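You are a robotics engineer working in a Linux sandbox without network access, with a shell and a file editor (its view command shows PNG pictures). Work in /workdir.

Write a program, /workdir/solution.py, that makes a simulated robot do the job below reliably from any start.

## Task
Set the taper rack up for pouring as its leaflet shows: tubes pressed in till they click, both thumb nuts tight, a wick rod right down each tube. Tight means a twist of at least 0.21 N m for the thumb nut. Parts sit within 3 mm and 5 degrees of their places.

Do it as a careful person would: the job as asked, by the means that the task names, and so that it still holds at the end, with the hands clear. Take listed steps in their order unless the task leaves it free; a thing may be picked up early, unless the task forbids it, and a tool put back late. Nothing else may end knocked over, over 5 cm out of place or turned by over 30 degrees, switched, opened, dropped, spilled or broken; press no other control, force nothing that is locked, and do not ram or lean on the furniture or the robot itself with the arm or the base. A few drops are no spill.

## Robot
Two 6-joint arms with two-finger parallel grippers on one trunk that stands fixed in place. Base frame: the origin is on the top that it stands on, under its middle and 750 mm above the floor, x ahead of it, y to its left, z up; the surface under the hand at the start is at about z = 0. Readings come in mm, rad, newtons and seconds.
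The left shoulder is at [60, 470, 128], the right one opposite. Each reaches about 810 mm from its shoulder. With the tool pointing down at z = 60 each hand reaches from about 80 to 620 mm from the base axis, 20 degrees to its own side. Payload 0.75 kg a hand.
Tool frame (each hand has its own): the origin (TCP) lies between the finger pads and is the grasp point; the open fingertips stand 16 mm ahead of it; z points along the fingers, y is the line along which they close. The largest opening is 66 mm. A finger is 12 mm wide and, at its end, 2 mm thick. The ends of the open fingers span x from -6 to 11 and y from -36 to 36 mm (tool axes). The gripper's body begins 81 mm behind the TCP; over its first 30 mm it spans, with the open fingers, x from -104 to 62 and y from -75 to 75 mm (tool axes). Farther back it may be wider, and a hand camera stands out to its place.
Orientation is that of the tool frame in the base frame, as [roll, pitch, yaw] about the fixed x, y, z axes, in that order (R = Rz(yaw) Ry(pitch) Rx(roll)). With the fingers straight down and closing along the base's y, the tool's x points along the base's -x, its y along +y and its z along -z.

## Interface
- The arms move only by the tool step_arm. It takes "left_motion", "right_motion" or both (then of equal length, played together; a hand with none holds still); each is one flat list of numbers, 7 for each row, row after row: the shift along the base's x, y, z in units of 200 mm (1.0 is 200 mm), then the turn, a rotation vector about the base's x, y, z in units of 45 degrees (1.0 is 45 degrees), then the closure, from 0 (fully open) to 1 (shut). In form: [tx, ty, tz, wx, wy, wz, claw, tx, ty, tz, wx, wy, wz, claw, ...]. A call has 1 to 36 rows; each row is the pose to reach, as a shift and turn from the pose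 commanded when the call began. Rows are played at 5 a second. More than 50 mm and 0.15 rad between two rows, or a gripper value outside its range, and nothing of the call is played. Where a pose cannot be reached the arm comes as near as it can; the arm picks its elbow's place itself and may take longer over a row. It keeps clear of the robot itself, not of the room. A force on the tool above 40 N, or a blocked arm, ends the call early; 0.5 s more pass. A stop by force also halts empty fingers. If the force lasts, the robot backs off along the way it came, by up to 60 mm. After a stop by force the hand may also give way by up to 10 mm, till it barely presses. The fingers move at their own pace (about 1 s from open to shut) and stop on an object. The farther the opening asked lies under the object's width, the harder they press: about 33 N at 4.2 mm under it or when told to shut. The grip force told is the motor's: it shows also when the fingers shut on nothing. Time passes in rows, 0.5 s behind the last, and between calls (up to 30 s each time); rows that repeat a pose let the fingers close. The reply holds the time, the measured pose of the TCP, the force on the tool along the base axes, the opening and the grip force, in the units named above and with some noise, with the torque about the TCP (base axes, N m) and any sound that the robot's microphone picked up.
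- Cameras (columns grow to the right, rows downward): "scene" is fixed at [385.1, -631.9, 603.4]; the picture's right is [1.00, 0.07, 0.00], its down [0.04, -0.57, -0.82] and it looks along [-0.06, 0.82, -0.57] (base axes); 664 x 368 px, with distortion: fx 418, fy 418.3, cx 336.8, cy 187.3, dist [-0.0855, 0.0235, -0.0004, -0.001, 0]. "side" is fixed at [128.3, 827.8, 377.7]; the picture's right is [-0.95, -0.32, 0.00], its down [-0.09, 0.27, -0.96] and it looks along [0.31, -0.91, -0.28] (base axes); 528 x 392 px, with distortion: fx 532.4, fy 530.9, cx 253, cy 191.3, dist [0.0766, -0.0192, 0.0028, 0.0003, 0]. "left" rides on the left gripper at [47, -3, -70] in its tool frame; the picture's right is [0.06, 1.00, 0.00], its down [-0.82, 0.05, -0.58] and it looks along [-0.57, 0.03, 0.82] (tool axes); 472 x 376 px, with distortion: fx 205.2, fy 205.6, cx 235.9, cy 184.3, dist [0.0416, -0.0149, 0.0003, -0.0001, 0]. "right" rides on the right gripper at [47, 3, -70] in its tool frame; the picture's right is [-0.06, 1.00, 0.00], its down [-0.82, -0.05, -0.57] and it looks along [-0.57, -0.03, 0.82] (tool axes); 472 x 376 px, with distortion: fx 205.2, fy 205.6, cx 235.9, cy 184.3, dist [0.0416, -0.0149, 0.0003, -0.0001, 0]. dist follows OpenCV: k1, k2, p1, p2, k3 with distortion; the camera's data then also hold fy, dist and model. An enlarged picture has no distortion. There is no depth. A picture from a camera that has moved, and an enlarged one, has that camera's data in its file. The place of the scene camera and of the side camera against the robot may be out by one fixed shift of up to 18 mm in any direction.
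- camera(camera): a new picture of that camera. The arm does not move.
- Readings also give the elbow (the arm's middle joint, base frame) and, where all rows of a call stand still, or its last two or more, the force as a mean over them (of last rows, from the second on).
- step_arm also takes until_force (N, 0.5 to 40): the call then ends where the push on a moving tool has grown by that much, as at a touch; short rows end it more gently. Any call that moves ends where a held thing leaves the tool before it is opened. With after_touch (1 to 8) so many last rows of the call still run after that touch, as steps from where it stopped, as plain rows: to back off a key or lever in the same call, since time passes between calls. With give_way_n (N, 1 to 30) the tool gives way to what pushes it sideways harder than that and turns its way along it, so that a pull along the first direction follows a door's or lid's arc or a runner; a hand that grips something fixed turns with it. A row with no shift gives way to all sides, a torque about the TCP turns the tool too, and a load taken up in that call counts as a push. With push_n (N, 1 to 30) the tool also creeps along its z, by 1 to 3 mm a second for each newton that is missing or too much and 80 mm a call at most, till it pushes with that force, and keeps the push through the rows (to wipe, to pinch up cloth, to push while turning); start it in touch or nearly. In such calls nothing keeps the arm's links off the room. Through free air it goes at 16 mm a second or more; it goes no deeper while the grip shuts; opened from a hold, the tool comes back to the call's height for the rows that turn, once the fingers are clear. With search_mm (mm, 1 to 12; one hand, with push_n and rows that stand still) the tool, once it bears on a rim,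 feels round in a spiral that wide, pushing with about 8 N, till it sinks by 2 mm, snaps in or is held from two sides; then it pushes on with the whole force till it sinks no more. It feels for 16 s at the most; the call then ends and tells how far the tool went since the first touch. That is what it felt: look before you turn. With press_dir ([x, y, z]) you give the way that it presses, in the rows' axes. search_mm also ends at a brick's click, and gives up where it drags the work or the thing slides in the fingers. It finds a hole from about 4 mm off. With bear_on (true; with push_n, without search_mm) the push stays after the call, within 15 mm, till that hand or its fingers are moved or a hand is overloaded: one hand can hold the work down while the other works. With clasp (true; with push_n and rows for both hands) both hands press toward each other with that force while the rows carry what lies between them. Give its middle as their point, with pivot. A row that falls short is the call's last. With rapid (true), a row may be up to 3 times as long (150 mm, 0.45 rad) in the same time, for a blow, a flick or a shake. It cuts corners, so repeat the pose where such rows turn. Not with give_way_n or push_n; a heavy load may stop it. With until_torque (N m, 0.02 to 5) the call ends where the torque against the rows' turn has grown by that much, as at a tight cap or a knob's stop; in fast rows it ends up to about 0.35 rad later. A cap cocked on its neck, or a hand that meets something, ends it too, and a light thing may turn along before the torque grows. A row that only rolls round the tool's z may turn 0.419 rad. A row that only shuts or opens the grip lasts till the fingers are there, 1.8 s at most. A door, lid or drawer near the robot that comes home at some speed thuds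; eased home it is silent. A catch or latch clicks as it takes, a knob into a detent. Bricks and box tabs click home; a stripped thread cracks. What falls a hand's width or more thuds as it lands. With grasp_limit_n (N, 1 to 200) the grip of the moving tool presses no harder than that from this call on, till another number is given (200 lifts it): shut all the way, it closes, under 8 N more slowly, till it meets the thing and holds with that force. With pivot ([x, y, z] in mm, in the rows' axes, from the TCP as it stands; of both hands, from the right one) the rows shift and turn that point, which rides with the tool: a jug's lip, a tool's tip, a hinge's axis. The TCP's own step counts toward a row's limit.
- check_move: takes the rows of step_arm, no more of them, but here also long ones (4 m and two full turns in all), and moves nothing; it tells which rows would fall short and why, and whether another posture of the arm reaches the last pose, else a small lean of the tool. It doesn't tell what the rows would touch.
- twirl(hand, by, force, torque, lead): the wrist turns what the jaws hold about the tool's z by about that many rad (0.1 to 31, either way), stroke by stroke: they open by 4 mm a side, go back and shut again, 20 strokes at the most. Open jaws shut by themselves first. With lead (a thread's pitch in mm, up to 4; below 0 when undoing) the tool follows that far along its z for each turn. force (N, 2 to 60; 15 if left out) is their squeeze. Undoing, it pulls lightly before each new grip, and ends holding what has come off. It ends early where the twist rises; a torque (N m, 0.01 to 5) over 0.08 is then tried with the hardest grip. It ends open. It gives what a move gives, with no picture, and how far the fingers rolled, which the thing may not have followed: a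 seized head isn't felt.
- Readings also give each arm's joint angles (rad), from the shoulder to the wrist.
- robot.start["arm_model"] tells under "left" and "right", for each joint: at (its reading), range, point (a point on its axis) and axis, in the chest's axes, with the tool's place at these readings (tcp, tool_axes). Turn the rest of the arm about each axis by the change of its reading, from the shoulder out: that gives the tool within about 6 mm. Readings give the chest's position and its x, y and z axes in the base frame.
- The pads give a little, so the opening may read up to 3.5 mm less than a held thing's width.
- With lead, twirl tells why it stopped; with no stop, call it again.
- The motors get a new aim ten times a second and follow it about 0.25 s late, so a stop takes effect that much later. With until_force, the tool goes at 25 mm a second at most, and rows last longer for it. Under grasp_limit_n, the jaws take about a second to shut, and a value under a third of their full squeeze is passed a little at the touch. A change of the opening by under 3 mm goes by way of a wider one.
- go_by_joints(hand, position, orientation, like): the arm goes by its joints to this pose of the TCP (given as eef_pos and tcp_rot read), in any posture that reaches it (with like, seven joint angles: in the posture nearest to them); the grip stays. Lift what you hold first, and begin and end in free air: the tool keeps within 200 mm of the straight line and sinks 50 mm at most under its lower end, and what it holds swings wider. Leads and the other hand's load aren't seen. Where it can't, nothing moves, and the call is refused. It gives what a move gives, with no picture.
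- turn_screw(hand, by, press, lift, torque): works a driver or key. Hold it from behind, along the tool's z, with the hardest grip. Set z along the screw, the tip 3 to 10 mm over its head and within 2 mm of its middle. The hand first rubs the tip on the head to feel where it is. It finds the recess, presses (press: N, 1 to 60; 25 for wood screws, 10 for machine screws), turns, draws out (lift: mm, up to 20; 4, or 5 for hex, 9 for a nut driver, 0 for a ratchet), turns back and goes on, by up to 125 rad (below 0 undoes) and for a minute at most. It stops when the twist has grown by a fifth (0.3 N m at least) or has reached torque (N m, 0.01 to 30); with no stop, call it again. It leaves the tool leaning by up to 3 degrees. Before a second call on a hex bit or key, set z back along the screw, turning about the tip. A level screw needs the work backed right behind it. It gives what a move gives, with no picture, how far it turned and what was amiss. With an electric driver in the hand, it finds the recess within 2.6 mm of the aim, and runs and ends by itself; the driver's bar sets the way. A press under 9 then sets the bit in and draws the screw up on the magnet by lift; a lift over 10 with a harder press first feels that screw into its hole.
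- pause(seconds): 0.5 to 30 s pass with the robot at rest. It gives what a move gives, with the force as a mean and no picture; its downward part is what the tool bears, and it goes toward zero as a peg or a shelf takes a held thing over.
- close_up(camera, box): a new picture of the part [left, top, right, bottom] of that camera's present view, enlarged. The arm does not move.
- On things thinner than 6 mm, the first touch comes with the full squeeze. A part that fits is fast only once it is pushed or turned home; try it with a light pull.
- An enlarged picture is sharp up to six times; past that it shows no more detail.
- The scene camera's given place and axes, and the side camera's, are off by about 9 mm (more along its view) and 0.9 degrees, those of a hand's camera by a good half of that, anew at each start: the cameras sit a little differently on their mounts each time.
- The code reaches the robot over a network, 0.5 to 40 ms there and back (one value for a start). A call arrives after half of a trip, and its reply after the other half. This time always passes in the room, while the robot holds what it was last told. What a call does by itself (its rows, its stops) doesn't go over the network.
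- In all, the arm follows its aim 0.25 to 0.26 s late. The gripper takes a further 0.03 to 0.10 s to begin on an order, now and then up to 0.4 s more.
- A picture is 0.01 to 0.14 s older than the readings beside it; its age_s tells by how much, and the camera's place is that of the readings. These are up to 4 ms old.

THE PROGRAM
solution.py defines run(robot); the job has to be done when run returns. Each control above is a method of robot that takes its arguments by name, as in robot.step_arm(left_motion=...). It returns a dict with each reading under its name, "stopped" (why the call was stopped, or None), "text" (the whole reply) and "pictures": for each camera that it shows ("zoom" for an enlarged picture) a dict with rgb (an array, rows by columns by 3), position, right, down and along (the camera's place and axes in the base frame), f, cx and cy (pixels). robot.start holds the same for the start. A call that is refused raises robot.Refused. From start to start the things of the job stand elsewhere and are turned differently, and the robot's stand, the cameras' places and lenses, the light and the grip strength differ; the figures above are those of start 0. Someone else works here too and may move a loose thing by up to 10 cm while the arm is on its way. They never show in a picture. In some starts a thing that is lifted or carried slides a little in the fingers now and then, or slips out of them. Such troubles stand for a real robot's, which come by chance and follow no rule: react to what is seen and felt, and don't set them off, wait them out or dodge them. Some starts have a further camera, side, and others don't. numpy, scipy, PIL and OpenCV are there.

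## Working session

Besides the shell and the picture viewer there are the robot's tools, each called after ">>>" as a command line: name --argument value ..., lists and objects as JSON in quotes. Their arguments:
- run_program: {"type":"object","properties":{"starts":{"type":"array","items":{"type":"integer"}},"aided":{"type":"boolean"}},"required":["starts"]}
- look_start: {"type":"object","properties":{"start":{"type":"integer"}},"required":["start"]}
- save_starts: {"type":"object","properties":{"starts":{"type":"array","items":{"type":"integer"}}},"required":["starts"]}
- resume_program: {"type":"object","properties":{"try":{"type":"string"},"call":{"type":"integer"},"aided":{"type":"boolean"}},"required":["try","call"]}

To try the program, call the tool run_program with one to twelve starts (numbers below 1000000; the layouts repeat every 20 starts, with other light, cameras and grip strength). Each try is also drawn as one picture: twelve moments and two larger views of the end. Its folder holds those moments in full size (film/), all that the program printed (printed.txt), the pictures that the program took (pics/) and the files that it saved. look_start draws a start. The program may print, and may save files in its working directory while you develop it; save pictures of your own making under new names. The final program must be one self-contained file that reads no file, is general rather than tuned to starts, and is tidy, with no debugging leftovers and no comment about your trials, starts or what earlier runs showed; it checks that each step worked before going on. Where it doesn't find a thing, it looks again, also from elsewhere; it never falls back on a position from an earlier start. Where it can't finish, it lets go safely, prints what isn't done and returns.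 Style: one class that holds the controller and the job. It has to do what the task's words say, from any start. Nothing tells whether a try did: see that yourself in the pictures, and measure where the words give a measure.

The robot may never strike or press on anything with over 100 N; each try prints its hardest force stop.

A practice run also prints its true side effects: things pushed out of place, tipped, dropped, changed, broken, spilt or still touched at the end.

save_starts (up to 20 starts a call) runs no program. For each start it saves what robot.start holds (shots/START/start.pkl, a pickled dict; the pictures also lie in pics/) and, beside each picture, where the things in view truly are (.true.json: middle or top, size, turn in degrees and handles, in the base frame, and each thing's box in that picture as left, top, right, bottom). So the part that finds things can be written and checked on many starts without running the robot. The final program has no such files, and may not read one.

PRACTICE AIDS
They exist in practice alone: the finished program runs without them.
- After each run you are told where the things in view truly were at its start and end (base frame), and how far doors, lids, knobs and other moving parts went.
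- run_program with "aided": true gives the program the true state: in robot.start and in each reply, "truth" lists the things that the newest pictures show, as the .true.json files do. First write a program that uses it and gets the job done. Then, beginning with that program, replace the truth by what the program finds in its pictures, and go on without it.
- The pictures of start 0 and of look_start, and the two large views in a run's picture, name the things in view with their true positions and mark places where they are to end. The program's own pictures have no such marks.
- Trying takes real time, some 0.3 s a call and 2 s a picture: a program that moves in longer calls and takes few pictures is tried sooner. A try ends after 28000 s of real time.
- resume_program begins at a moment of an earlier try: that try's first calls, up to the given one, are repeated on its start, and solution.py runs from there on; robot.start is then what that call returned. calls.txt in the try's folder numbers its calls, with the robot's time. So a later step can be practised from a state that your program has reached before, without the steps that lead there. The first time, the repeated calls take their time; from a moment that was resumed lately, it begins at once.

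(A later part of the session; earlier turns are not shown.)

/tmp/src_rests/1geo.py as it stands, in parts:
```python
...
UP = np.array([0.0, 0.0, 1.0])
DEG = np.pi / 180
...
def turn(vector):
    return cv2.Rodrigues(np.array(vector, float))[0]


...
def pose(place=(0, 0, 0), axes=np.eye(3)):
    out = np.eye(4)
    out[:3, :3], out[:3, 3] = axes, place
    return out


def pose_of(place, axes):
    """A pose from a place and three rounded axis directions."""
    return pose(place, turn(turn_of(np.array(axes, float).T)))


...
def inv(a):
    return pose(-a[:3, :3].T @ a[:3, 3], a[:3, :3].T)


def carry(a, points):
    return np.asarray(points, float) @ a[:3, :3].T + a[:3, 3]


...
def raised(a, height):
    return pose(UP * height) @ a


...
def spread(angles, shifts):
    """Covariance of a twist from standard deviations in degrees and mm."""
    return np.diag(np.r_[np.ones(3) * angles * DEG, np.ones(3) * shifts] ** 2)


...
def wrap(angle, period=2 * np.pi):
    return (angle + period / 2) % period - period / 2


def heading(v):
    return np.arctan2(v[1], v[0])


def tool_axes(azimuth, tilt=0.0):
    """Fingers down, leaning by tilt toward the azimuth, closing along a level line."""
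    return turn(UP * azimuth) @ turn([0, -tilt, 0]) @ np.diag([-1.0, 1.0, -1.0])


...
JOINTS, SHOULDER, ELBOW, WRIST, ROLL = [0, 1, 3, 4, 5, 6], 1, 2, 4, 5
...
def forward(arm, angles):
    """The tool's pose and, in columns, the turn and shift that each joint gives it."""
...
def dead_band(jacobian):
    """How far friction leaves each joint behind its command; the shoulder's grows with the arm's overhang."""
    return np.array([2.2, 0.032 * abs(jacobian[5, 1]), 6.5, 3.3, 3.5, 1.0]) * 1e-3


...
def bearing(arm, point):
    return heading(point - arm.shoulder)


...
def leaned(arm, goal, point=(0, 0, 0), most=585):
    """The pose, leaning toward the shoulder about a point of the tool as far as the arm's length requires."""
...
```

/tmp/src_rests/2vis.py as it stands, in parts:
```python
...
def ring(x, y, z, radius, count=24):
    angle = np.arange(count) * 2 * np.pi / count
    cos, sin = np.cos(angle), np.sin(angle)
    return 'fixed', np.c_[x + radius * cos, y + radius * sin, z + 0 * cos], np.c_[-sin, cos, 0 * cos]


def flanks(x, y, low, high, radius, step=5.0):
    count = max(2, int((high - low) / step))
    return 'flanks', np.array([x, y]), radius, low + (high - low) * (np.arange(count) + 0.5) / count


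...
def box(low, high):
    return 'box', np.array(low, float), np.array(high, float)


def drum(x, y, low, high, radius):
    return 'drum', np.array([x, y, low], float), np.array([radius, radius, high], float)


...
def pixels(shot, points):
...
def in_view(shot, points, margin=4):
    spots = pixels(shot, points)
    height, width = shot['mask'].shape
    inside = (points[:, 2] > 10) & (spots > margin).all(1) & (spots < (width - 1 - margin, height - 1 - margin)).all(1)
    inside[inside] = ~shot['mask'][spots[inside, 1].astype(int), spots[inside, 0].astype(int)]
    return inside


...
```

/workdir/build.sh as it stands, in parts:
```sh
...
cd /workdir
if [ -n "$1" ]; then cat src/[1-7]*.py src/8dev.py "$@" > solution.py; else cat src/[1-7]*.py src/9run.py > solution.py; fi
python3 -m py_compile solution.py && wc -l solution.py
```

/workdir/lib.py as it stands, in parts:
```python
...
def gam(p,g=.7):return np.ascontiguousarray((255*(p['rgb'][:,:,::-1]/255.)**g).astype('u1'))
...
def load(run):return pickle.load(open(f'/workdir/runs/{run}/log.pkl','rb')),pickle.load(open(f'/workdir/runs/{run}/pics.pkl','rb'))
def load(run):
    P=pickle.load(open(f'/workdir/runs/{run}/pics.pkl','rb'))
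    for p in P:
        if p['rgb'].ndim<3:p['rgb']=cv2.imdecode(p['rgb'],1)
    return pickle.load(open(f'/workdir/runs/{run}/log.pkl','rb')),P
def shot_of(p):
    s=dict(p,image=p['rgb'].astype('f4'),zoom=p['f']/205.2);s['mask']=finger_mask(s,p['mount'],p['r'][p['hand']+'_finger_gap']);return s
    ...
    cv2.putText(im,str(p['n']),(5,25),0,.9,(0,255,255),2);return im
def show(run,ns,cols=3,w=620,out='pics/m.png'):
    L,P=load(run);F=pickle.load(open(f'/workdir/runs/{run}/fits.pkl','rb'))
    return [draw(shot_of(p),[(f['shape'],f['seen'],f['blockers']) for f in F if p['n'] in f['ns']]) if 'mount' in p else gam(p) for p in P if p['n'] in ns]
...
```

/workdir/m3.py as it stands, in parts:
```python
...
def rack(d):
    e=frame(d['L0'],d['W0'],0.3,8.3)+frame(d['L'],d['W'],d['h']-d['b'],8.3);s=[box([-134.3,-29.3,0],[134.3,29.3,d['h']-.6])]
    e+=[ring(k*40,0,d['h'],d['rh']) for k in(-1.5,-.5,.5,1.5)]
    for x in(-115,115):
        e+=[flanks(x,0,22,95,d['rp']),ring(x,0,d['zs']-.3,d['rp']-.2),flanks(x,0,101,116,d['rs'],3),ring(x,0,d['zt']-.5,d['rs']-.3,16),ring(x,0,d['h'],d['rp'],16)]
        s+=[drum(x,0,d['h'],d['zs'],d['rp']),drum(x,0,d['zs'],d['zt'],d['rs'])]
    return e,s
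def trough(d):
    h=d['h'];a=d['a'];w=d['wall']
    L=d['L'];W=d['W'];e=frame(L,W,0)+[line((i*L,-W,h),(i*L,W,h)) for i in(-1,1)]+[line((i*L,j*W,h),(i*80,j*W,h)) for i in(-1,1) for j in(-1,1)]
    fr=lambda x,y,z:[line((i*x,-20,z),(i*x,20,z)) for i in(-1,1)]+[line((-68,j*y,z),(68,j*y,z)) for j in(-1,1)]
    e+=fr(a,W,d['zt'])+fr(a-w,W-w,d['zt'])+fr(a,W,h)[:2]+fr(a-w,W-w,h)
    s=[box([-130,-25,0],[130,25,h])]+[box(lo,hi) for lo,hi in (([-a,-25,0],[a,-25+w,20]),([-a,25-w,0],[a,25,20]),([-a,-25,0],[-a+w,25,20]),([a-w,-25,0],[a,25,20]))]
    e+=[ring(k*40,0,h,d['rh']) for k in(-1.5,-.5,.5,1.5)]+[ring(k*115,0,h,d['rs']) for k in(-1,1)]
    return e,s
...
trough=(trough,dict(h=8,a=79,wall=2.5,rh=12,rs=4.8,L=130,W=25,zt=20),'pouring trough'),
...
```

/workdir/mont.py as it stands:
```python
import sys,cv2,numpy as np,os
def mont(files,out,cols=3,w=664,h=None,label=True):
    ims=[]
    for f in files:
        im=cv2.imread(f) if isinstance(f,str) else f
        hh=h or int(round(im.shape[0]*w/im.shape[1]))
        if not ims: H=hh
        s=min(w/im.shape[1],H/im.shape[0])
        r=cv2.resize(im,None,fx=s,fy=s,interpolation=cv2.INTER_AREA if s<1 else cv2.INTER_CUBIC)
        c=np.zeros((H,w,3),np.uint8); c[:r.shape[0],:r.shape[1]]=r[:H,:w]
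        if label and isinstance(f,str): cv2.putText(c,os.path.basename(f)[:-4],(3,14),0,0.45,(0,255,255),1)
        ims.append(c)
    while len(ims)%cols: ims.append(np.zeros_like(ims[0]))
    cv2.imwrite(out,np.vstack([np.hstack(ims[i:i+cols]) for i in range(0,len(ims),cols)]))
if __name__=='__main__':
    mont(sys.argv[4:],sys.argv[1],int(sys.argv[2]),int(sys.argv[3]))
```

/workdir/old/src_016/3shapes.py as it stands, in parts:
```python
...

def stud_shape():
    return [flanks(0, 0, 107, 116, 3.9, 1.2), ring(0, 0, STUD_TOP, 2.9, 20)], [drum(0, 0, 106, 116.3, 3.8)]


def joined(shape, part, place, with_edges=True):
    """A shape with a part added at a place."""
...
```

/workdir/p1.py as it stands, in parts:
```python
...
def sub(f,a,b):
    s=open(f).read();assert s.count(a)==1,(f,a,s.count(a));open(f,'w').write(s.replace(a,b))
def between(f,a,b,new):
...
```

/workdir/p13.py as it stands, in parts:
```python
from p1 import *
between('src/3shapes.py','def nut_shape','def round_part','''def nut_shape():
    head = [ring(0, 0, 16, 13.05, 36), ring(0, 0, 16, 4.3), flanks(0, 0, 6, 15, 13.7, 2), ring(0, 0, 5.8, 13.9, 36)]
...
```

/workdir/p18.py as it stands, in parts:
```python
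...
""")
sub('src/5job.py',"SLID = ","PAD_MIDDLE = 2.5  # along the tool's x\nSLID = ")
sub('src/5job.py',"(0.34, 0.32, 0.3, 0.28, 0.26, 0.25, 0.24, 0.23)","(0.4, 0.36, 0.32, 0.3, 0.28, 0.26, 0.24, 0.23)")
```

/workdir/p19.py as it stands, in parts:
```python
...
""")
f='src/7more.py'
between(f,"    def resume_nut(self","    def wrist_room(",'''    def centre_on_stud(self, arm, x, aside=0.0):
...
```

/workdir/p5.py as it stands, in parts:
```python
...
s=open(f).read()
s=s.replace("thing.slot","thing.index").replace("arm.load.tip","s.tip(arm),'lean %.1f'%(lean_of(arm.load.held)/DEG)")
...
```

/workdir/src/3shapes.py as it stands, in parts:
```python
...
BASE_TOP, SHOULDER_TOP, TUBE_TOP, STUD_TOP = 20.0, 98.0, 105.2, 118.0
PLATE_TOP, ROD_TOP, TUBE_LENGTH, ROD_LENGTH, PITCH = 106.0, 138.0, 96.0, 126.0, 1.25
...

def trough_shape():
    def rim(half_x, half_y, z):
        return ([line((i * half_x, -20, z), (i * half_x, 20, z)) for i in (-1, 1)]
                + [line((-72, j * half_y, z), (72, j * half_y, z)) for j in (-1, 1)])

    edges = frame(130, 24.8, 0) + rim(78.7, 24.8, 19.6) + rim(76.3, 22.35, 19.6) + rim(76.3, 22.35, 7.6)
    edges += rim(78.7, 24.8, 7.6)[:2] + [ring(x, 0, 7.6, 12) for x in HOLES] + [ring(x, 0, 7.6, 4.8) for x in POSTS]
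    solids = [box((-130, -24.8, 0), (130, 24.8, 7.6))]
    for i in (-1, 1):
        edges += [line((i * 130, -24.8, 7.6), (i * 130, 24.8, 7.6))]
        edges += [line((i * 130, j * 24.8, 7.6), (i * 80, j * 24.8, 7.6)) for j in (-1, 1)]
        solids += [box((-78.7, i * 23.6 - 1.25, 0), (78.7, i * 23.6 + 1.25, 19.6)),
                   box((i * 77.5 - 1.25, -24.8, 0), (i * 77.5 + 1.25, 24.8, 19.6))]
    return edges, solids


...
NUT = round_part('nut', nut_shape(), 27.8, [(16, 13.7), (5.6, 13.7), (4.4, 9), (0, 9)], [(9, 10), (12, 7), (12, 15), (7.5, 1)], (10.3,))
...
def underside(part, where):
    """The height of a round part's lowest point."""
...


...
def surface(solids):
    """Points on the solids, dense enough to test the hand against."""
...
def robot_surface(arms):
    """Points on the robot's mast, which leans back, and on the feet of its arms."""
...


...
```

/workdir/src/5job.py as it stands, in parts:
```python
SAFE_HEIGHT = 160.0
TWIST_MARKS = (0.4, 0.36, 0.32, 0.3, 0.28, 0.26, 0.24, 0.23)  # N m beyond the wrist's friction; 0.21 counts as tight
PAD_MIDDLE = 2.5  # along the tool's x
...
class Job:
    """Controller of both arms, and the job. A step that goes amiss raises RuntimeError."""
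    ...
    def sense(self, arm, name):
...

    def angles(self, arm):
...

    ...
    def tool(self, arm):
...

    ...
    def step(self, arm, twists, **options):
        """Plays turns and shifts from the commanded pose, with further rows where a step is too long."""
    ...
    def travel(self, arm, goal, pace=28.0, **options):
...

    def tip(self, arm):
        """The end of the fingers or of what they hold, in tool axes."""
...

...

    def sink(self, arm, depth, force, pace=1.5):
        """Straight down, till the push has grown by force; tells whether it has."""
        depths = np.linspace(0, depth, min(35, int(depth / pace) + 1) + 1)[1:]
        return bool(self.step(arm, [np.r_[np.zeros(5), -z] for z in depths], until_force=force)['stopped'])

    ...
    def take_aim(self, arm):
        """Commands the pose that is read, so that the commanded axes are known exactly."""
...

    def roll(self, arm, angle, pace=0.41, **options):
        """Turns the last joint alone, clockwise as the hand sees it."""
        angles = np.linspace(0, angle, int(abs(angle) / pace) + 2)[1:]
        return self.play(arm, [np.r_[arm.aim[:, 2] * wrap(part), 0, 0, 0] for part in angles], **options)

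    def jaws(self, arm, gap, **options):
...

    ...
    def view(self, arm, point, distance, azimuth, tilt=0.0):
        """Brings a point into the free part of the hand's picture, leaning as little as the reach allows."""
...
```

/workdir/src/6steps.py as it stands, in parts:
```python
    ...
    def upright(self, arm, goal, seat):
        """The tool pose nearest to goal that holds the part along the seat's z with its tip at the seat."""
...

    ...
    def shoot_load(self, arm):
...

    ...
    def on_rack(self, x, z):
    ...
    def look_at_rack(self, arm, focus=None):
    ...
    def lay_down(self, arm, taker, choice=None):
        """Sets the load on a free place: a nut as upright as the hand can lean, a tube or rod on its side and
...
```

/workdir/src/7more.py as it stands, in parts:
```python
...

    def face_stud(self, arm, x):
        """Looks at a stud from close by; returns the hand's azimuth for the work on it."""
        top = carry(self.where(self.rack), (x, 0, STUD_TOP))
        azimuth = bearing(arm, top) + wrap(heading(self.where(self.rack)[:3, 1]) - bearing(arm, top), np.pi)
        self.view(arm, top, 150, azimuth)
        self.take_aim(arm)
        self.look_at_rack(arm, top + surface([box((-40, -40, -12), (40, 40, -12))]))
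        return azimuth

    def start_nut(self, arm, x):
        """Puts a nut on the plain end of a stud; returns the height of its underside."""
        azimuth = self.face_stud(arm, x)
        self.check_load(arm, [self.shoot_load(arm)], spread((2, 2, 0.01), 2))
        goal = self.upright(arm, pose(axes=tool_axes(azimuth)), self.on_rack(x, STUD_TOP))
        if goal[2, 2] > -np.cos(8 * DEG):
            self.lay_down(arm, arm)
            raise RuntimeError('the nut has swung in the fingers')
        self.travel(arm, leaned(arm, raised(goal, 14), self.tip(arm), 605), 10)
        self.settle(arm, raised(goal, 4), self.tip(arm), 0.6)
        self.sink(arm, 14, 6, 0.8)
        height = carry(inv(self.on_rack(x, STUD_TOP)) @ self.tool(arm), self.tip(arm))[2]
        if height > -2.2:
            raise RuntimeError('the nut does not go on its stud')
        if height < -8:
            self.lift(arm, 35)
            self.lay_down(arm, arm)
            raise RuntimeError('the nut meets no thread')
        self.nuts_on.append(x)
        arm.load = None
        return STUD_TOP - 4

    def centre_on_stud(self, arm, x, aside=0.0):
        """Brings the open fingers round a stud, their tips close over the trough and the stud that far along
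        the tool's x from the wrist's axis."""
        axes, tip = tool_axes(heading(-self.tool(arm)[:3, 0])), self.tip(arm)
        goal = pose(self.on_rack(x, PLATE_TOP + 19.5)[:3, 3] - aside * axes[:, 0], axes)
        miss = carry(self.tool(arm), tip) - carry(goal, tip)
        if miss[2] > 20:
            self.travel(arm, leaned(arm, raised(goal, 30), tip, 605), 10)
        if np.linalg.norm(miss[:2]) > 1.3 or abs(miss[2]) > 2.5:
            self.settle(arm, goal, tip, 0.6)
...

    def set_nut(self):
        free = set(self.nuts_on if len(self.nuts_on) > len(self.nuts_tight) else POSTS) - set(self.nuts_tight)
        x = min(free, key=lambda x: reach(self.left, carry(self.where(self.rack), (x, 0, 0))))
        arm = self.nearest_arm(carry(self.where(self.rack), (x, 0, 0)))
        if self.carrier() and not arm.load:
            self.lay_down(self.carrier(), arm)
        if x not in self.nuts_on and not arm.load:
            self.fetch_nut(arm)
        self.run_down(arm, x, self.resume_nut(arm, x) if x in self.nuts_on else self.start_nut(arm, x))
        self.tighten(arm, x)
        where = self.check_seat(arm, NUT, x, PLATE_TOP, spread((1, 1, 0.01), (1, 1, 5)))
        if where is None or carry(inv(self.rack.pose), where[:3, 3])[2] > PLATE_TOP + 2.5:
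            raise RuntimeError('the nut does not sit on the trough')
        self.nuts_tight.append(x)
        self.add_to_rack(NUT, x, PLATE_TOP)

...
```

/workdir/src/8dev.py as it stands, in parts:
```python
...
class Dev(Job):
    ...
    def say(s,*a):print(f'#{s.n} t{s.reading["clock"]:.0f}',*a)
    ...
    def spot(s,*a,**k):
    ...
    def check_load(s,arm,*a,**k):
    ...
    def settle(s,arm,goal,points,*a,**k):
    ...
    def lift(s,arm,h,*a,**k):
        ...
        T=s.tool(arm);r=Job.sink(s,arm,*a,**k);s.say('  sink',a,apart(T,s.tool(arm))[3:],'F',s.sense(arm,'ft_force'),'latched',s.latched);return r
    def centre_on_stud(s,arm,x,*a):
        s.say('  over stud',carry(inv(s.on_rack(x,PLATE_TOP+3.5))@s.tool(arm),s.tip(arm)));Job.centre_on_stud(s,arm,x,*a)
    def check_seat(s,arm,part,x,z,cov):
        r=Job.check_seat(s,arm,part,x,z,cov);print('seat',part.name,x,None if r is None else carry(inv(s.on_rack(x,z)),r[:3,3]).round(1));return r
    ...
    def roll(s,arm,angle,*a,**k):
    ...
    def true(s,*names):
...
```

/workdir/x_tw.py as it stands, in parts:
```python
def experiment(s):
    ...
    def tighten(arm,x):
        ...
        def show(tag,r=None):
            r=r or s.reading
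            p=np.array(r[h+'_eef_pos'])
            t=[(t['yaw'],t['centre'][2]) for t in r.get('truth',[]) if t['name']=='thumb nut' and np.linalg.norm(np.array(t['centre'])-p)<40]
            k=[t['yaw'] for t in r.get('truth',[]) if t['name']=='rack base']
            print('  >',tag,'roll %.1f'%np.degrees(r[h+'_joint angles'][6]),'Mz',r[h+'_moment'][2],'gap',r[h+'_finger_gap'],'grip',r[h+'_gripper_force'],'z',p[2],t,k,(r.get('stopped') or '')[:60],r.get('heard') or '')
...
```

```bash
cd /workdir && mkdir -p old/src19 && cp src/* old/src19/ && cat > p20.py <<'EOF'
from p1 import *
f='src/7more.py'
between(f,"    def face_stud(","    def set_nut(",'''    def face_stud(self, arm, x):
        """Looks at a stud from close by; returns the hand's axes for the work on it, and the shots."""
        top = carry(self.where(self.rack), (x, 0, STUD_TOP))
        azimuth = bearing(arm, top) + wrap(heading(self.where(self.rack)[:3, 1]) - bearing(arm, top), np.pi)
        self.view(arm, top, 150, azimuth)
        self.take_aim(arm)
        return tool_axes(azimuth), self.look_at_rack(arm, top + surface([box((-40, -40, -12), (40, 40, -12))]))

    def true_up(self, x, seen):
        """Puts a stud's estimate on the axis that was seen: the trough's play skews the fit of the whole rack."""
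        self.rack.pose = pose((seen - self.on_rack(x, STUD_TOP))[:3, 3] * (1, 1, 0)) @ self.rack.pose

    def over_stud(self, arm, x, z):
        return carry(inv(self.on_rack(x, z)) @ self.tool(arm), self.tip(arm))[2]

    def start_nut(self, arm, x):
        """Puts a nut on the plain end of a stud; returns the height of its underside."""
        axes, shots = self.face_stud(arm, x)
        cov = spread((0.3, 0.3, 0.01), (1, 1, 0.2))
        seen, share = self.spot(stud_shape(), self.on_rack(x, STUD_TOP), [cov], shots[::-1], self.rack)
        if share > 0.55:
            self.true_up(x, seen)
        self.check_load(arm, [self.shoot_load(arm)], spread((2, 2, 0.01), 2))
        aside = np.array([(0, 0, 0), (0, 0, 0), (1, 0, 0), (-1, 0, 0), (0, 1, 0), (0, -1, 0)][arm.load.tries % 6])
        goal = self.upright(arm, pose(axes=axes), pose(axes @ aside) @ self.on_rack(x, STUD_TOP))
        if goal[2, 2] > -np.cos(8 * DEG):
            self.lay_down(arm, arm)
            raise RuntimeError('the nut has swung in the fingers')
        self.travel(arm, leaned(arm, raised(goal, 14), self.tip(arm), 605), 10)
        self.settle(arm, raised(goal, 4), self.tip(arm), 0.6)
        arm.load.tries += 1
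        self.sink(arm, 14, 6, 0.8)
        height = self.over_stud(arm, x, STUD_TOP)
        if height > -2.2:
            raise RuntimeError('the nut does not go on its stud')
        if height < -8:
            self.lift(arm, 35)
            self.lay_down(arm, arm)
            raise RuntimeError('the nut meets no thread')
        self.nuts_on.append(x)
        arm.load = None
        return STUD_TOP - 4

    def resume_nut(self, arm, x, aside=0.0):
        """Brings the open fingers round a nut that is on its stud, that far along the tool's x from the wrist's
        axis; returns the height of its underside."""
        axes = self.face_stud(arm, x)[0]
        where = self.check_seat(arm, NUT, x, PLATE_TOP + 3, spread((2, 2, 0.01), (1, 1, 5)))
        if where is None:
            self.nuts_on.remove(x)
            self.lost['nut'] = self.on_rack(x, 0)[:3, 3]
            raise RuntimeError('the nut is no longer on its stud')
        bottom = max(PLATE_TOP, carry(inv(self.rack.pose), where[:3, 3])[2])
        self.true_up(x, where @ pose(10 * UP))
        goal, arm.claw = pose(self.on_rack(x, bottom + 20.5)[:3, 3] - aside * axes[:, 0], axes), 1 - 42 / 66
        self.travel(arm, leaned(arm, raised(goal, 25), self.tip(arm), 605), 10)
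        self.settle(arm, goal, self.tip(arm), 0.6)
        return bottom

    def wrist_room(self, arm, way):
        """How far the last joint can still turn clockwise (way 1) or back (way -1), with that sign."""
        return 2.8 * way - np.sign(arm.axes[ROLL] @ arm.tool[:3, 2]) * self.angles(arm)[ROLL]

    def check_nut_grip(self, arm):
        if not 23.5 < self.sense(arm, 'finger_gap') < 31:
            raise RuntimeError('the nut is not between the fingers')

    def stroke(self, arm, angle, pace, force, twist):
        """Grips a nut with that force and turns it on; tells whether that twist has stopped the turn."""
        self.jaws(arm, 0, grasp_limit_n=force)
        self.check_nut_grip(arm)
        stopped = self.roll(arm, angle, pace, until_torque=twist)['stopped']
        self.check_nut_grip(arm)
        self.jaws(arm, 42)
        return bool(stopped)

    def run_down(self, arm, x, bottom):
        """Spins a nut down with a light grip, stroke by stroke, till it meets the trough."""
        while True:
            angle = self.wrist_room(arm, 1)
            stopped = self.stroke(arm, angle, 0.41, 10, 0.1 if bottom < PLATE_TOP + 2 else 0.3)
            bottom -= angle * PITCH / (2 * np.pi)
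            if stopped or bottom < PLATE_TOP - 1.5:
                return self.lift(arm, 45)
            self.roll(arm, self.wrist_room(arm, -1), 0.41)
            above = self.over_stud(arm, x, max(bottom - 0.5, PLATE_TOP) + 4.5)
            self.step(arm, [np.r_[np.zeros(5), -np.clip(above, -1.0, 2.2)]])

    def tighten(self, arm, x):
        """Short strokes with the full grip and the nut in the middle of the pads, till it has borne a twist over the
        one asked for. A weak grip slips before the first marks are reached, but takes the nut a little further."""
        for mark in TWIST_MARKS:
            if self.resume_nut(arm, x, PAD_MIDDLE) > PLATE_TOP + 2.5:
                raise RuntimeError('the nut is not yet down on the trough')
            self.relax(arm)
            tight = self.stroke(arm, 0.8, 0.28, 200, mark)
            self.lift(arm, 45)
            if tight:
                return
        raise RuntimeError('the nut does not get tight')

''')
f='src/5job.py'
sub(f,"(0.4, 0.36, 0.32, 0.3, 0.28, 0.26, 0.24, 0.23)","(0.38, 0.34, 0.32, 0.3, 0.28, 0.26, 0.24, 0.23)")
sub(f,"angle, pace=0.41, **options","angle, pace, **options")
sub(f,"    def sink(self,",'''    def relax(self, arm):
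        """Takes the command back to the middle of the dead bands, so that the arm does not creep while the hand works."""
        jacobian = forward(arm, self.angles(arm))[1]
        self.step(arm, [-jacobian @ (arm.way * dead_band(jacobian))])
        arm.way = np.zeros(6)

    def sink(self,''')
f='src/3shapes.py'
sub(f,"def trough_shape():",'''def stud_shape():
    return [flanks(0, 0, -11, -2, 3.9, 1.5), ring(0, 0, 0, 2.9)], [drum(0, 0, -12, -1.5, 3.9)]


def trough_shape():''')
f='src/8dev.py'
between(f,"    def centre_on_stud(","    def check_seat(",'''    def true_up(s,x,seen):
        s.stud=x;s.say('  true_up',carry(inv(s.on_rack(x,STUD_TOP)),seen[:3,3]));Job.true_up(s,x,seen)
    def check_nut_grip(s,arm):
        s.say('  over stud',carry(inv(s.on_rack(getattr(s,'stud',115),PLATE_TOP))@s.tool(arm),s.tip(arm)),'gap',s.sense(arm,'finger_gap'),'grip',s.sense(arm,'gripper_force'));Job.check_nut_grip(s,arm)
''')
EOF
python3 p20.py && ./build.sh x_a.py && grep -n "roll(" src/*.py; grep -v "TRUE\|  spot" runs/025_start19/out.txt | head -60; ls shots | head -30
```

```text
2025 solution.py
src/4find.py:35:    face, round_it = (np.array([np.roll(colour, np.round(at[:2] / cell).astype(int), (0, 1))
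src/5job.py:221:    def roll(self, arm, angle, pace, **options):
src/7more.py:336:        stopped = self.roll(arm, angle, pace, until_torque=twist)['stopped']
src/7more.py:349:            self.roll(arm, self.wrist_room(arm, -1), 0.41)
src/8dev.py:70:    def roll(s,arm,angle,*a,**k):
src/8dev.py:71:        r=Job.roll(s,arm,angle,*a,**k)
#0 t0 ===== survey
#15 t15 locate left rack True 0.83 [412.12  53.92  90.51] moved [ 0.11 -0.14  0.52 -5.55  0.39 -1.16]
#17 t19 locate left tube block True 0.90 [397.25 311.81   0.93] moved [-0.04 -0.14  1.02 12.9  -7.96 -0.88]
#22 t27 locate right rack True 0.91 [410.65  54.95  89.12] moved [-1.04  1.48 -0.99 -5.72 -2.37 -0.39]
#24 t31 locate right rod block True 0.98 [ 330.2  -191.78    3.75] moved [-0.09  0.08 -2.32  4.38 -5.74 -1.86]
#28 t39 locate left trough True 0.89 [239.67  89.27  61.12] moved [-0.05 -0.19  1.25  2.17 -8.28 -0.04]
#30 t44 locate left nut True 0.71 [237.61 280.35  -0.3 ] moved [ 0.01  0.01 -0.29  3.42  2.57 -0.21]
#33 t51 locate right nut False 0.47 [ 452. -258.    0.] moved [  -0.19   -0.05   -0.33   32.27 -127.76    0.24]
#35 t53 locate right nut False 0.41 [ 448. -180.    0.] moved [ 0.05 -0.08  0.07 65.19 23.92 -0.13]
#37 t54 locate right nut False 0.00 [ 416. -242.    0.] moved [0. 0. 0. 0. 0. 0.]
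#42 t64 locate left nut False 0.42 [508. 384.   0.] moved [ -0.02   0.04  -0.   -64.22 -39.47   0.06]
#46 t72 locate left nut False 0.47 [506. 378.   0.] moved [ -0.02   0.04  -0.   -62.96 -33.86   0.07]
#49 t78 locate right nut False 0.39 [ 496. -132.    0.] moved [ 0.01 -0.08 -0.16 66.2  -3.15 -0.02]
#53 t86 locate right nut False 0.42 [ 440. -174.    0.] moved [  0.12  -0.2    0.01 128.21  48.17   0.07]
#55 t87 locate right nut False 0.23 [ 448. -252.    0.] moved [  0.04   0.08   0.15 -58.66  26.39   0.05]
#57 t89 locate right nut False 0.00 [ 414. -238.    0.] moved [0. 0. 0. 0. 0. 0.]
#61 t96 locate right nut False 0.18 [ 450. -258.    0.] moved [  0.05   0.08   0.16 -60.47  35.49   0.08]
#63 t98 locate right nut False 0.44 [ 440. -180.    0.] moved [ 0.05 -0.13 -0.08 73.55 25.    0.03]
#65 t100 locate right nut False 0.33 [ 366. -258.    0.] moved [ 0.   -0.01 -0.    0.88 -0.19 -0.09]
#70 t107 locate left nut False 0.09 [460. 354.   0.] moved [ 0.    0.    0.   -1.55  0.05 -0.  ]
#75 t115 locate right nut False 0.52 [ 476. -350.    0.] moved [ -0.06  -0.07  -0.8   46.6  -42.39  -0.04]
#77 t117 locate right nut False 0.50 [ 400. -352.    0.] moved [ -0.03  -0.03   0.17  21.85 -19.9    0.01]
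#80 t122 locate left nut False 0.37 [550. 236.   0.] moved [ -0.03   0.01  -0.02 -11.26 -32.84  -0.  ]
#84 t130 locate left nut False 0.58 [462. 416.   0.] moved [ -0.05   0.01  -0.03 -16.64 -71.09   0.03]
#87 t135 locate right nut False 0.53 [ 392. -302.    0.] moved [ -0.12  -0.05  -0.17  32.12 -76.84   0.27]
#89 t136 locate right nut False 0.00 [ 404. -276.    0.] moved [0. 0. 0. 0. 0. 0.]
#94 t144 locate left nut False 0.42 [510. 320.   0.] moved [ -0.04  -0.02  -0.05   5.92 -80.82   0.05]
#99 t153 locate right nut False 0.40 [ 436. -188.    0.] moved [ 0.07 -0.11 -0.04 76.12 32.69  0.01]
#101 t156 locate right nut False 0.48 [ 388. -366.    0.] moved [-0.01  0.01 -0.    0.52 -0.31  0.08]
#103 t158 locate right nut False 0.00 [ 408. -198.    0.] moved [-0.01 -0.02 -0.03  0.18 -1.87 -0.03]
Trying again: the nut is not to be seen.
#104 t160 ===== survey
#115 t175 locate left rack True 0.81 [410.92  54.64  89.46] moved [ -0.03   0.    -0.56  -1.42 -15.29  -0.21]
#117 t179 locate left tube block True 0.92 [394.86 311.69  -0.03] moved [-0.02 -0.09 -0.01 11.07 -4.34 -0.15]
#122 t187 locate right rack True 0.91 [411.25  55.84  89.13] moved [ 0.08  0.07 -0.35  1.17  0.07  0.03]
#124 t192 locate right rod block True 0.98 [ 330.47 -191.83    3.68] moved [-0.01  0.02 -2.34  5.89 -4.66 -0.33]
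#128 t200 locate left trough True 0.89 [239.31  89.36  61.03] moved [-0.02 -0.1   1.09  1.67 -7.78 -0.03]
#130 t205 locate left nut True 0.72 [237.4  280.75  -1.17] moved [ 0.    0.01 -1.18  3.25  0.91 -0.19]
#133 t211 locate right nut False 0.49 [ 448. -252.    0.] moved [  0.03   0.07   0.11 -74.88  27.26   0.08]
#135 t213 locate right nut False 0.00 [ 414. -238.    0.] moved [0. 0. 0. 0. 0. 0.]
#137 t214 locate right nut False 0.47 [ 440. -176.    0.] moved [ 0.03 -0.07  0.25 72.73 20.27 -0.11]
#142 t225 locate left nut False 0.45 [510. 382.   0.] moved [ -0.01   0.04   0.   -67.63 -37.43   0.02]
#146 t232 locate left nut False 0.50 [506. 378.   0.] moved [ -0.01   0.04   0.01 -63.78 -33.51   0.04]
#151 t242 locate right nut False 0.41 [ 454. -256.    0.] moved [  0.05   0.07   0.13 -80.76  24.92   0.09]
#153 t244 locate right nut False 0.44 [ 444. -176.    0.] moved [  0.08  -0.13  -0.05 122.48  48.63   0.02]
#155 t246 locate right nut False 0.00 [ 416. -240.    0.] moved [0. 0. 0. 0. 0. 0.]
#159 t253 locate right nut False 0.48 [ 444. -180.    0.] moved [  0.1   -0.13  -0.1  123.19  54.21  -0.01]
#161 t255 locate right nut False 0.19 [ 450. -258.    0.] moved [  0.04   0.05   0.11 -59.8   36.66   0.06]
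#163 t256 locate right nut False 0.00 [ 418. -244.    0.] moved [0. 0. 0. 0. 0. 0.]
#168 t263 locate left nut False 0.08 [458. 354.   0.] moved [ 0.    0.    0.   -3.91  3.33 -0.  ]
#173 t271 locate right nut False 0.42 [ 400. -352.    0.] moved [ -0.02  -0.03   1.02  21.92 -18.38  -0.07]
#175 t273 locate right nut False 0.50 [ 476. -350.    0.] moved [ 0.01 -0.01  0.01  0.26 -0.46 -0.03]
#177 t275 locate right nut False 0.46 [ 340. -376.    0.] moved [-0.01 -0.03 -0.08 87.42  4.85  0.59]
#182 t285 locate left nut False 0.60 [464. 420.   0.] moved [ -0.03   0.01  -0.02 -19.39 -75.49   0.02]
#185 t289 locate right nut False 0.55 [ 392. -304.    0.] moved [ -0.08  -0.04   0.05  32.74 -75.45  -0.04]
#187 t291 locate right nut False 0.39 [ 402. -276.    0.] moved [ -0.09  -0.01  -0.15   2.83 -84.3    0.  ]
#192 t299 locate left nut False 0.37 [508. 318.   0.] moved [ -0.03  -0.01  -0.03   7.16 -78.38   0.04]
#194 t301 locate left nut False 0.00 [478. 320.   0.] moved [0. 0. 0. 0. 0. 0.]
#199 t309 locate right nut False 0.20 [ 434. -186.    0.] moved [  0.01   0.04   0.06 -43.01   7.43   0.01]
#201 t312 locate right nut False 0.40 [ 388. -364.    0.] moved [-0.    0.    0.    0.77 -0.37 -0.03]
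0
1
10
11
12
13
14
15
16
17
18
19
2
3
4
5
6
7
8
9
```

```bash
cd /workdir && export OMP_NUM_THREADS=1 OPENBLAS_NUM_THREADS=1 && cat > w1.py <<'EOF'
from lib import *
for k in range(20):
    T={}
    for f in glob.glob(f'shots/{k}/pics/*.true.json'):
        d=json.load(open(f))
        for t in (d if isinstance(d,list) else d.get('things',d.get('truth'))):
            c=t.get('centre') or t.get('middle') or t.get('top');T[(t['name'],tuple(np.round(c)))]=1
    print(k,[tuple(int(v) for v in c[:2]) for n,c in T if n=='thumb nut'])
L,P=load('025_start19')
print([(p['n'],p['hand']) for p in P[:30]])
ims=[]
for p in P:
    if 'camera' in p and p['n']<104 and 'dist' in p:
        s=shot_of(p);X=carry(inv(p['camera']),np.array([[94,16,15.]]))
        if in_view(s,X)[0]:
            im=cv2.resize(gam(p,.65),None,fx=1.3,fy=1.3);u=pixels(s,X)[0]*1.3;cv2.circle(im,tuple(u.astype(int)),25,(0,255,0),1);cv2.putText(im,str(p['n']),(5,25),0,.9,(0,255,255),2);ims.append(im)
print(len(ims));pickle.dump(ims,open('ims.pkl','wb'))
cv2.imwrite('pics/m.png',np.vstack([np.hstack((ims+[0*ims[0]]*9)[i:i+3]) for i in range(0,min(9,len(ims)),3)]))
EOF
python3 w1.py; ls shots/19/pics
```

```text
0 [(318, 288), (286, 17)]
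1 [(204, -134)]
2 [(265, 188), (227, -1)]
3 [(228, 299), (189, -72)]
4 [(176, 245), (269, -126)]
5 [(111, 297), (206, -141)]
6 [(188, 216), (349, -170)]
7 [(138, 166), (295, -62)]
8 [(214, 266), (301, -182)]
9 [(166, 325), (138, 63)]
10 [(209, 289), (178, 57)]
11 [(233, 269), (286, -117)]
12 [(126, 146), (181, -114)]
13 [(224, 344), (252, 17)]
14 [(294, 190), (248, -108)]
15 [(246, 422), (227, 10)]
16 [(213, 386), (313, -56)]
17 [(152, 143), (131, -63)]
18 [(204, 221), (232, 32)]
19 [(239, 280), (94, 16)]
[(2, 'left'), (3, 'left'), (4, 'left'), (6, 'left'), (8, 'right'), (9, 'right'), (10, 'right'), (12, 'right'), (15, 'left'), (17, 'left'), (18, 'left'), (21, 'right'), (22, 'right'), (24, 'right'), (25, 'right'), (28, 'left'), (30, 'left'), (33, 'right'), (35, 'right'), (37, 'right'), (40, 'left'), (42, 'left'), (44, 'left'), (46, 'left'), (49, 'right'), (51, 'right'), (53, 'right'), (55, 'right'), (57, 'right'), (59, 'right')]
1
000_left.json
000_left.png
000_left.true.json
000_right.json
000_right.png
000_right.true.json
000_scene.json
000_scene.png
000_scene.true.json
000_side.json
000_side.png
000_side.true.json
```

```bash
cd /workdir && export OMP_NUM_THREADS=1 OPENBLAS_NUM_THREADS=1 && cat > w2.py <<'EOF'
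from lib import *
L,P=load('025_start19')
ims=[]
for p in P:
    if p['n'] in(2,6,8,12):
        s=shot_of(p);X=carry(inv(p['camera']),np.array([[94,16,15.]]))
        im=cv2.resize(gam(p,.65),None,fx=1.3,fy=1.3);u=pixels(s,X)[0]*1.3;print(p['n'],u/1.3,in_view(s,X),p['camera'][:3,3]);cv2.circle(im,tuple(u.astype(int)),25,(0,255,0),1);cv2.putText(im,str(p['n']),(5,25),0,.9,(0,255,255),2);ims.append(im)
a=np.vstack([np.hstack(ims[:2]),np.hstack(ims[2:])])
b=cv2.imread('shots/19/pics/000_scene.png');b=cv2.resize(b,(a.shape[1],int(b.shape[0]*a.shape[1]/b.shape[1])))
cv2.imwrite('pics/m.png',np.vstack([a,b]))
EOF
python3 w2.py
```

```text
2 [78.89 -8.2 ] [False] [130.63 230.46 401.31]
6 [  20.24 -181.58] [False] [128.18 229.74 399.56]
8 [340.28  -3.93] [False] [ 129.26 -129.19  405.31]
12 [ 375.37 -165.13] [False] [ 129.23 -129.38  399.36]
```

View /workdir/pics/m.png

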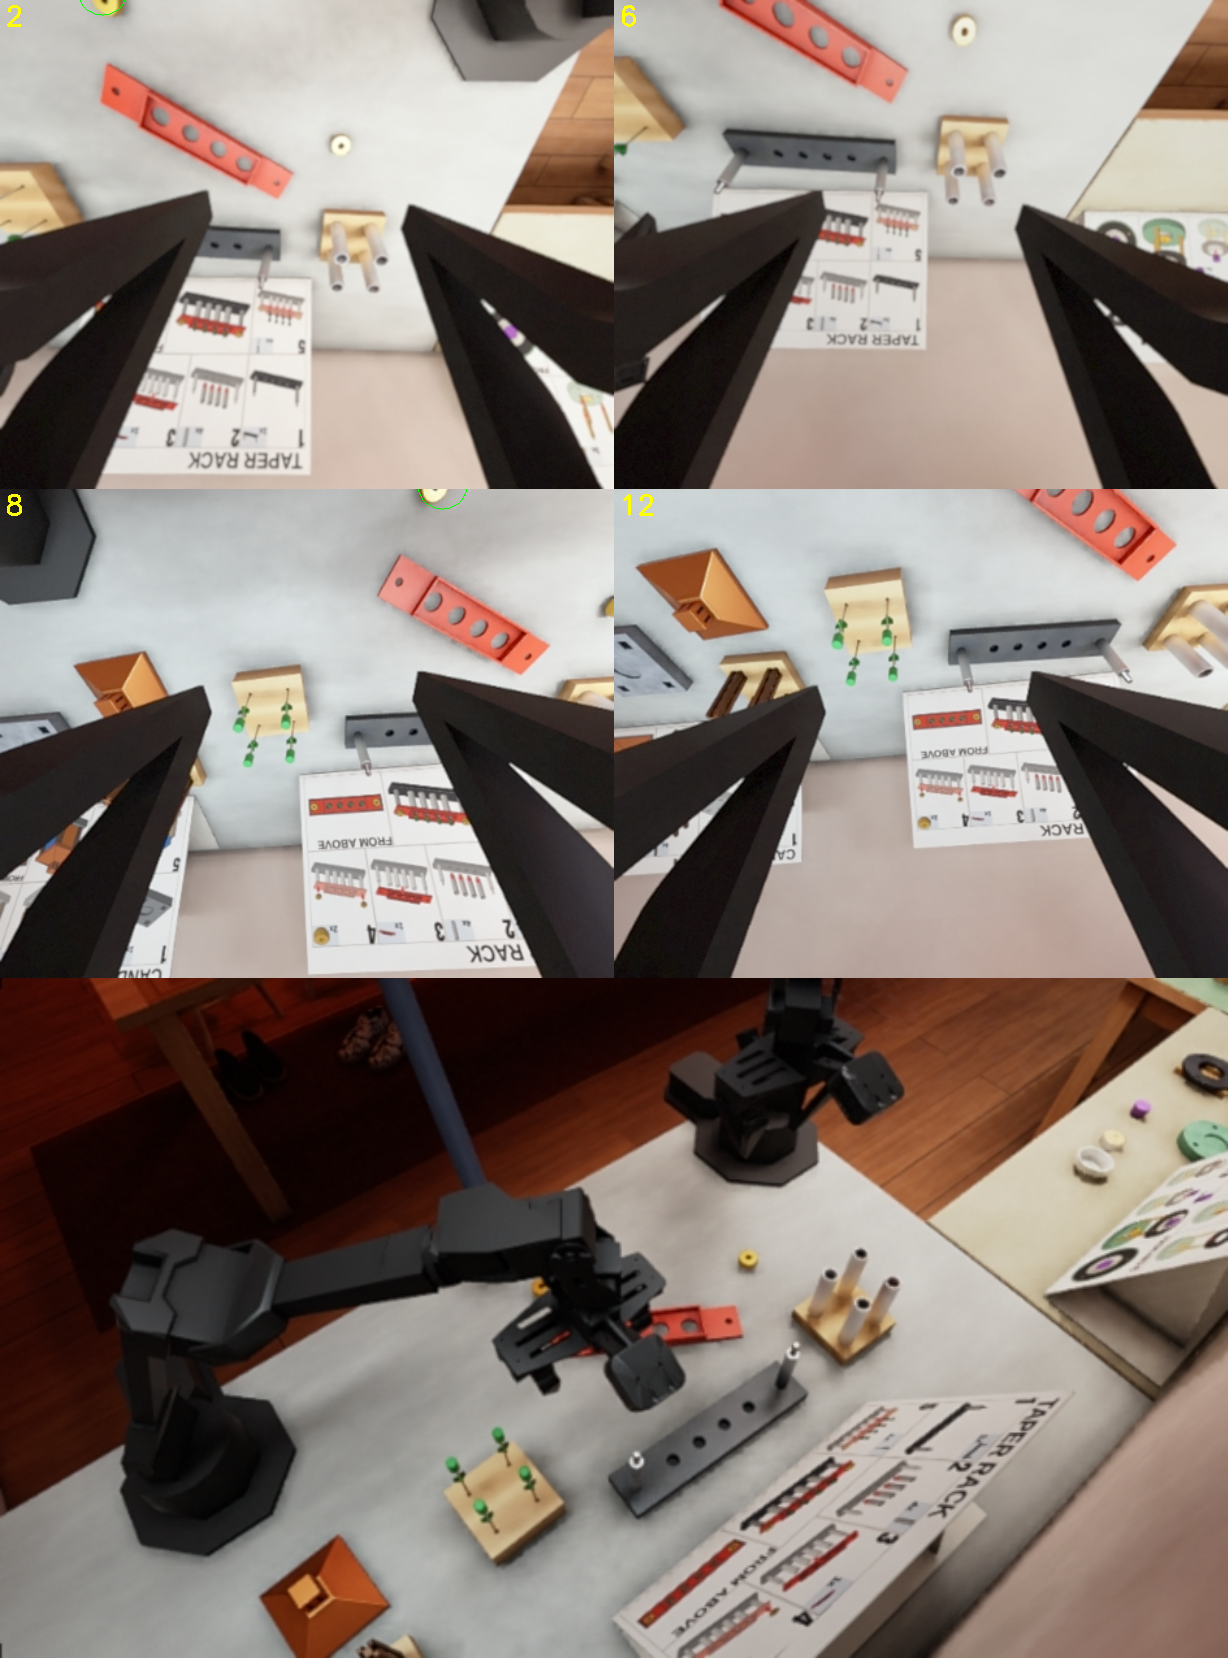

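```bash
cd /workdir && export OMP_NUM_THREADS=1 OPENBLAS_NUM_THREADS=1 && cat t6.py; cat > w3.py <<'EOF'
from lib import *
ims=[]
for k,c in((19,'side'),(17,'scene'),(17,'side'),(9,'scene'),(9,'side'),(12,'scene')):
    st=pickle.load(open(f'shots/{k}/start.pkl','rb'))
    if c not in st['pictures']:continue
    p=st['pictures'][c];cam=pose_of(p['position'],[p[a] for a in('right','down','along')])
    im=cv2.resize(gam(p,.55),None,fx=1.4,fy=1.4)
    B=robot_surface([]);X=carry(inv(cam),B)
    for u in pixels(p,X[X[:,2]>50])*1.4:cv2.circle(im,tuple(u.astype(int)),1,(0,255,0),-1)
    o=np.zeros((550,930,3),'u1');o[:im.shape[0],:im.shape[1]]=im[:550,:930];ims.append(o)
cv2.imwrite('pics/m.png',np.vstack([np.hstack((ims+[0*ims[0]]*2)[i:i+2]) for i in range(0,4,2)]))
EOF
python3 w3.py
```

```text
from t5 import *
for s in map(int,sys.argv[1:]):
    j=fake(s);j.rack.home=j.where(j.rack);t0=time.time();o=''
    j.area=np.percentile(j.obstacles()[:,:2],(0,100),0)
    for _ in range(3):
        p=j.plan_swing()
        if p is None:break
        x,p=p;a=min(j.arms,key=lambda a:j.plan_post(a,x)[0]);c,g=j.plan_post(a,x)
        d=apart(j.where(j.rack),p)[[3,4,2]];j.state[j.rack.index]+=d;j.rack.pose=p;o+='%s %s t%.0f c%.1f '%((d*(1,1,1/DEG)).round(),a.hand[0],np.arccos(-g[2,2])/DEG,c)
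    def parts(block,z):
        R=[];t0=time.time();part=block.part;a0=j.nearest_arm(j.where(block)[:3,3]);done=[]
        holes=sorted(HOLES,key=lambda x:-reach(a0,carry(j.where(j.rack),(x,0,0))))
        while holes:
            a,t=j.plan_fetch(block,holes[0]);c,x,g=j.plan_hole(a,part,holes,t,part.holds[0])
            alt=[j.plan_hole(b,part,holes,55,part.holds[:2][-1])[0] for b in j.arms]
            c2,k,pk=j.plan_pick(a,part,[j.where(block)@pose(sl) for sl in block.filled],t);block.filled.pop(k);j.add_to_rack(part,x,z);holes.remove(x)
            R+=['%s%.0f/%.1f+%.1f[%.0f,%.0f]'%(a.hand[0],t,c,c2,*alt)]
        return ' '.join(R)+' %.1fs'%(time.time()-t0)
    T=parts(j.tube_block,TUBE_TOP)
    a,pk=j.plan_trough(j.arms,j.where(j.trough));P=j.obstacles(but=j.trough);tr='%s t%.0f room %.0f'%(a.hand[0],np.arccos(-pk[2,2])/DEG,clearance(pk,60,P));j.trough.pose=None;j.add_to_rack(TROUGH,0,SHOULDER_TOP)
    N=[]
    for x in POSTS:
        a=j.nearest_arm(carry(j.where(j.rack),(x,0,0)));N+=[a.hand[0]+'%.0f'%reach(a,carry(j.where(j.rack),(x,0,0)))+str([round(float(j.plan_nut(a,n,[0])[0]),1) for n in j.nuts if n.pose is not None])]
    for n in j.nuts:n.pose=None
    print(s,o,'trough',tr,'nuts',*N,'\n   tubes',T,'\n   rods',parts(j.rod_block,ROD_TOP))
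```

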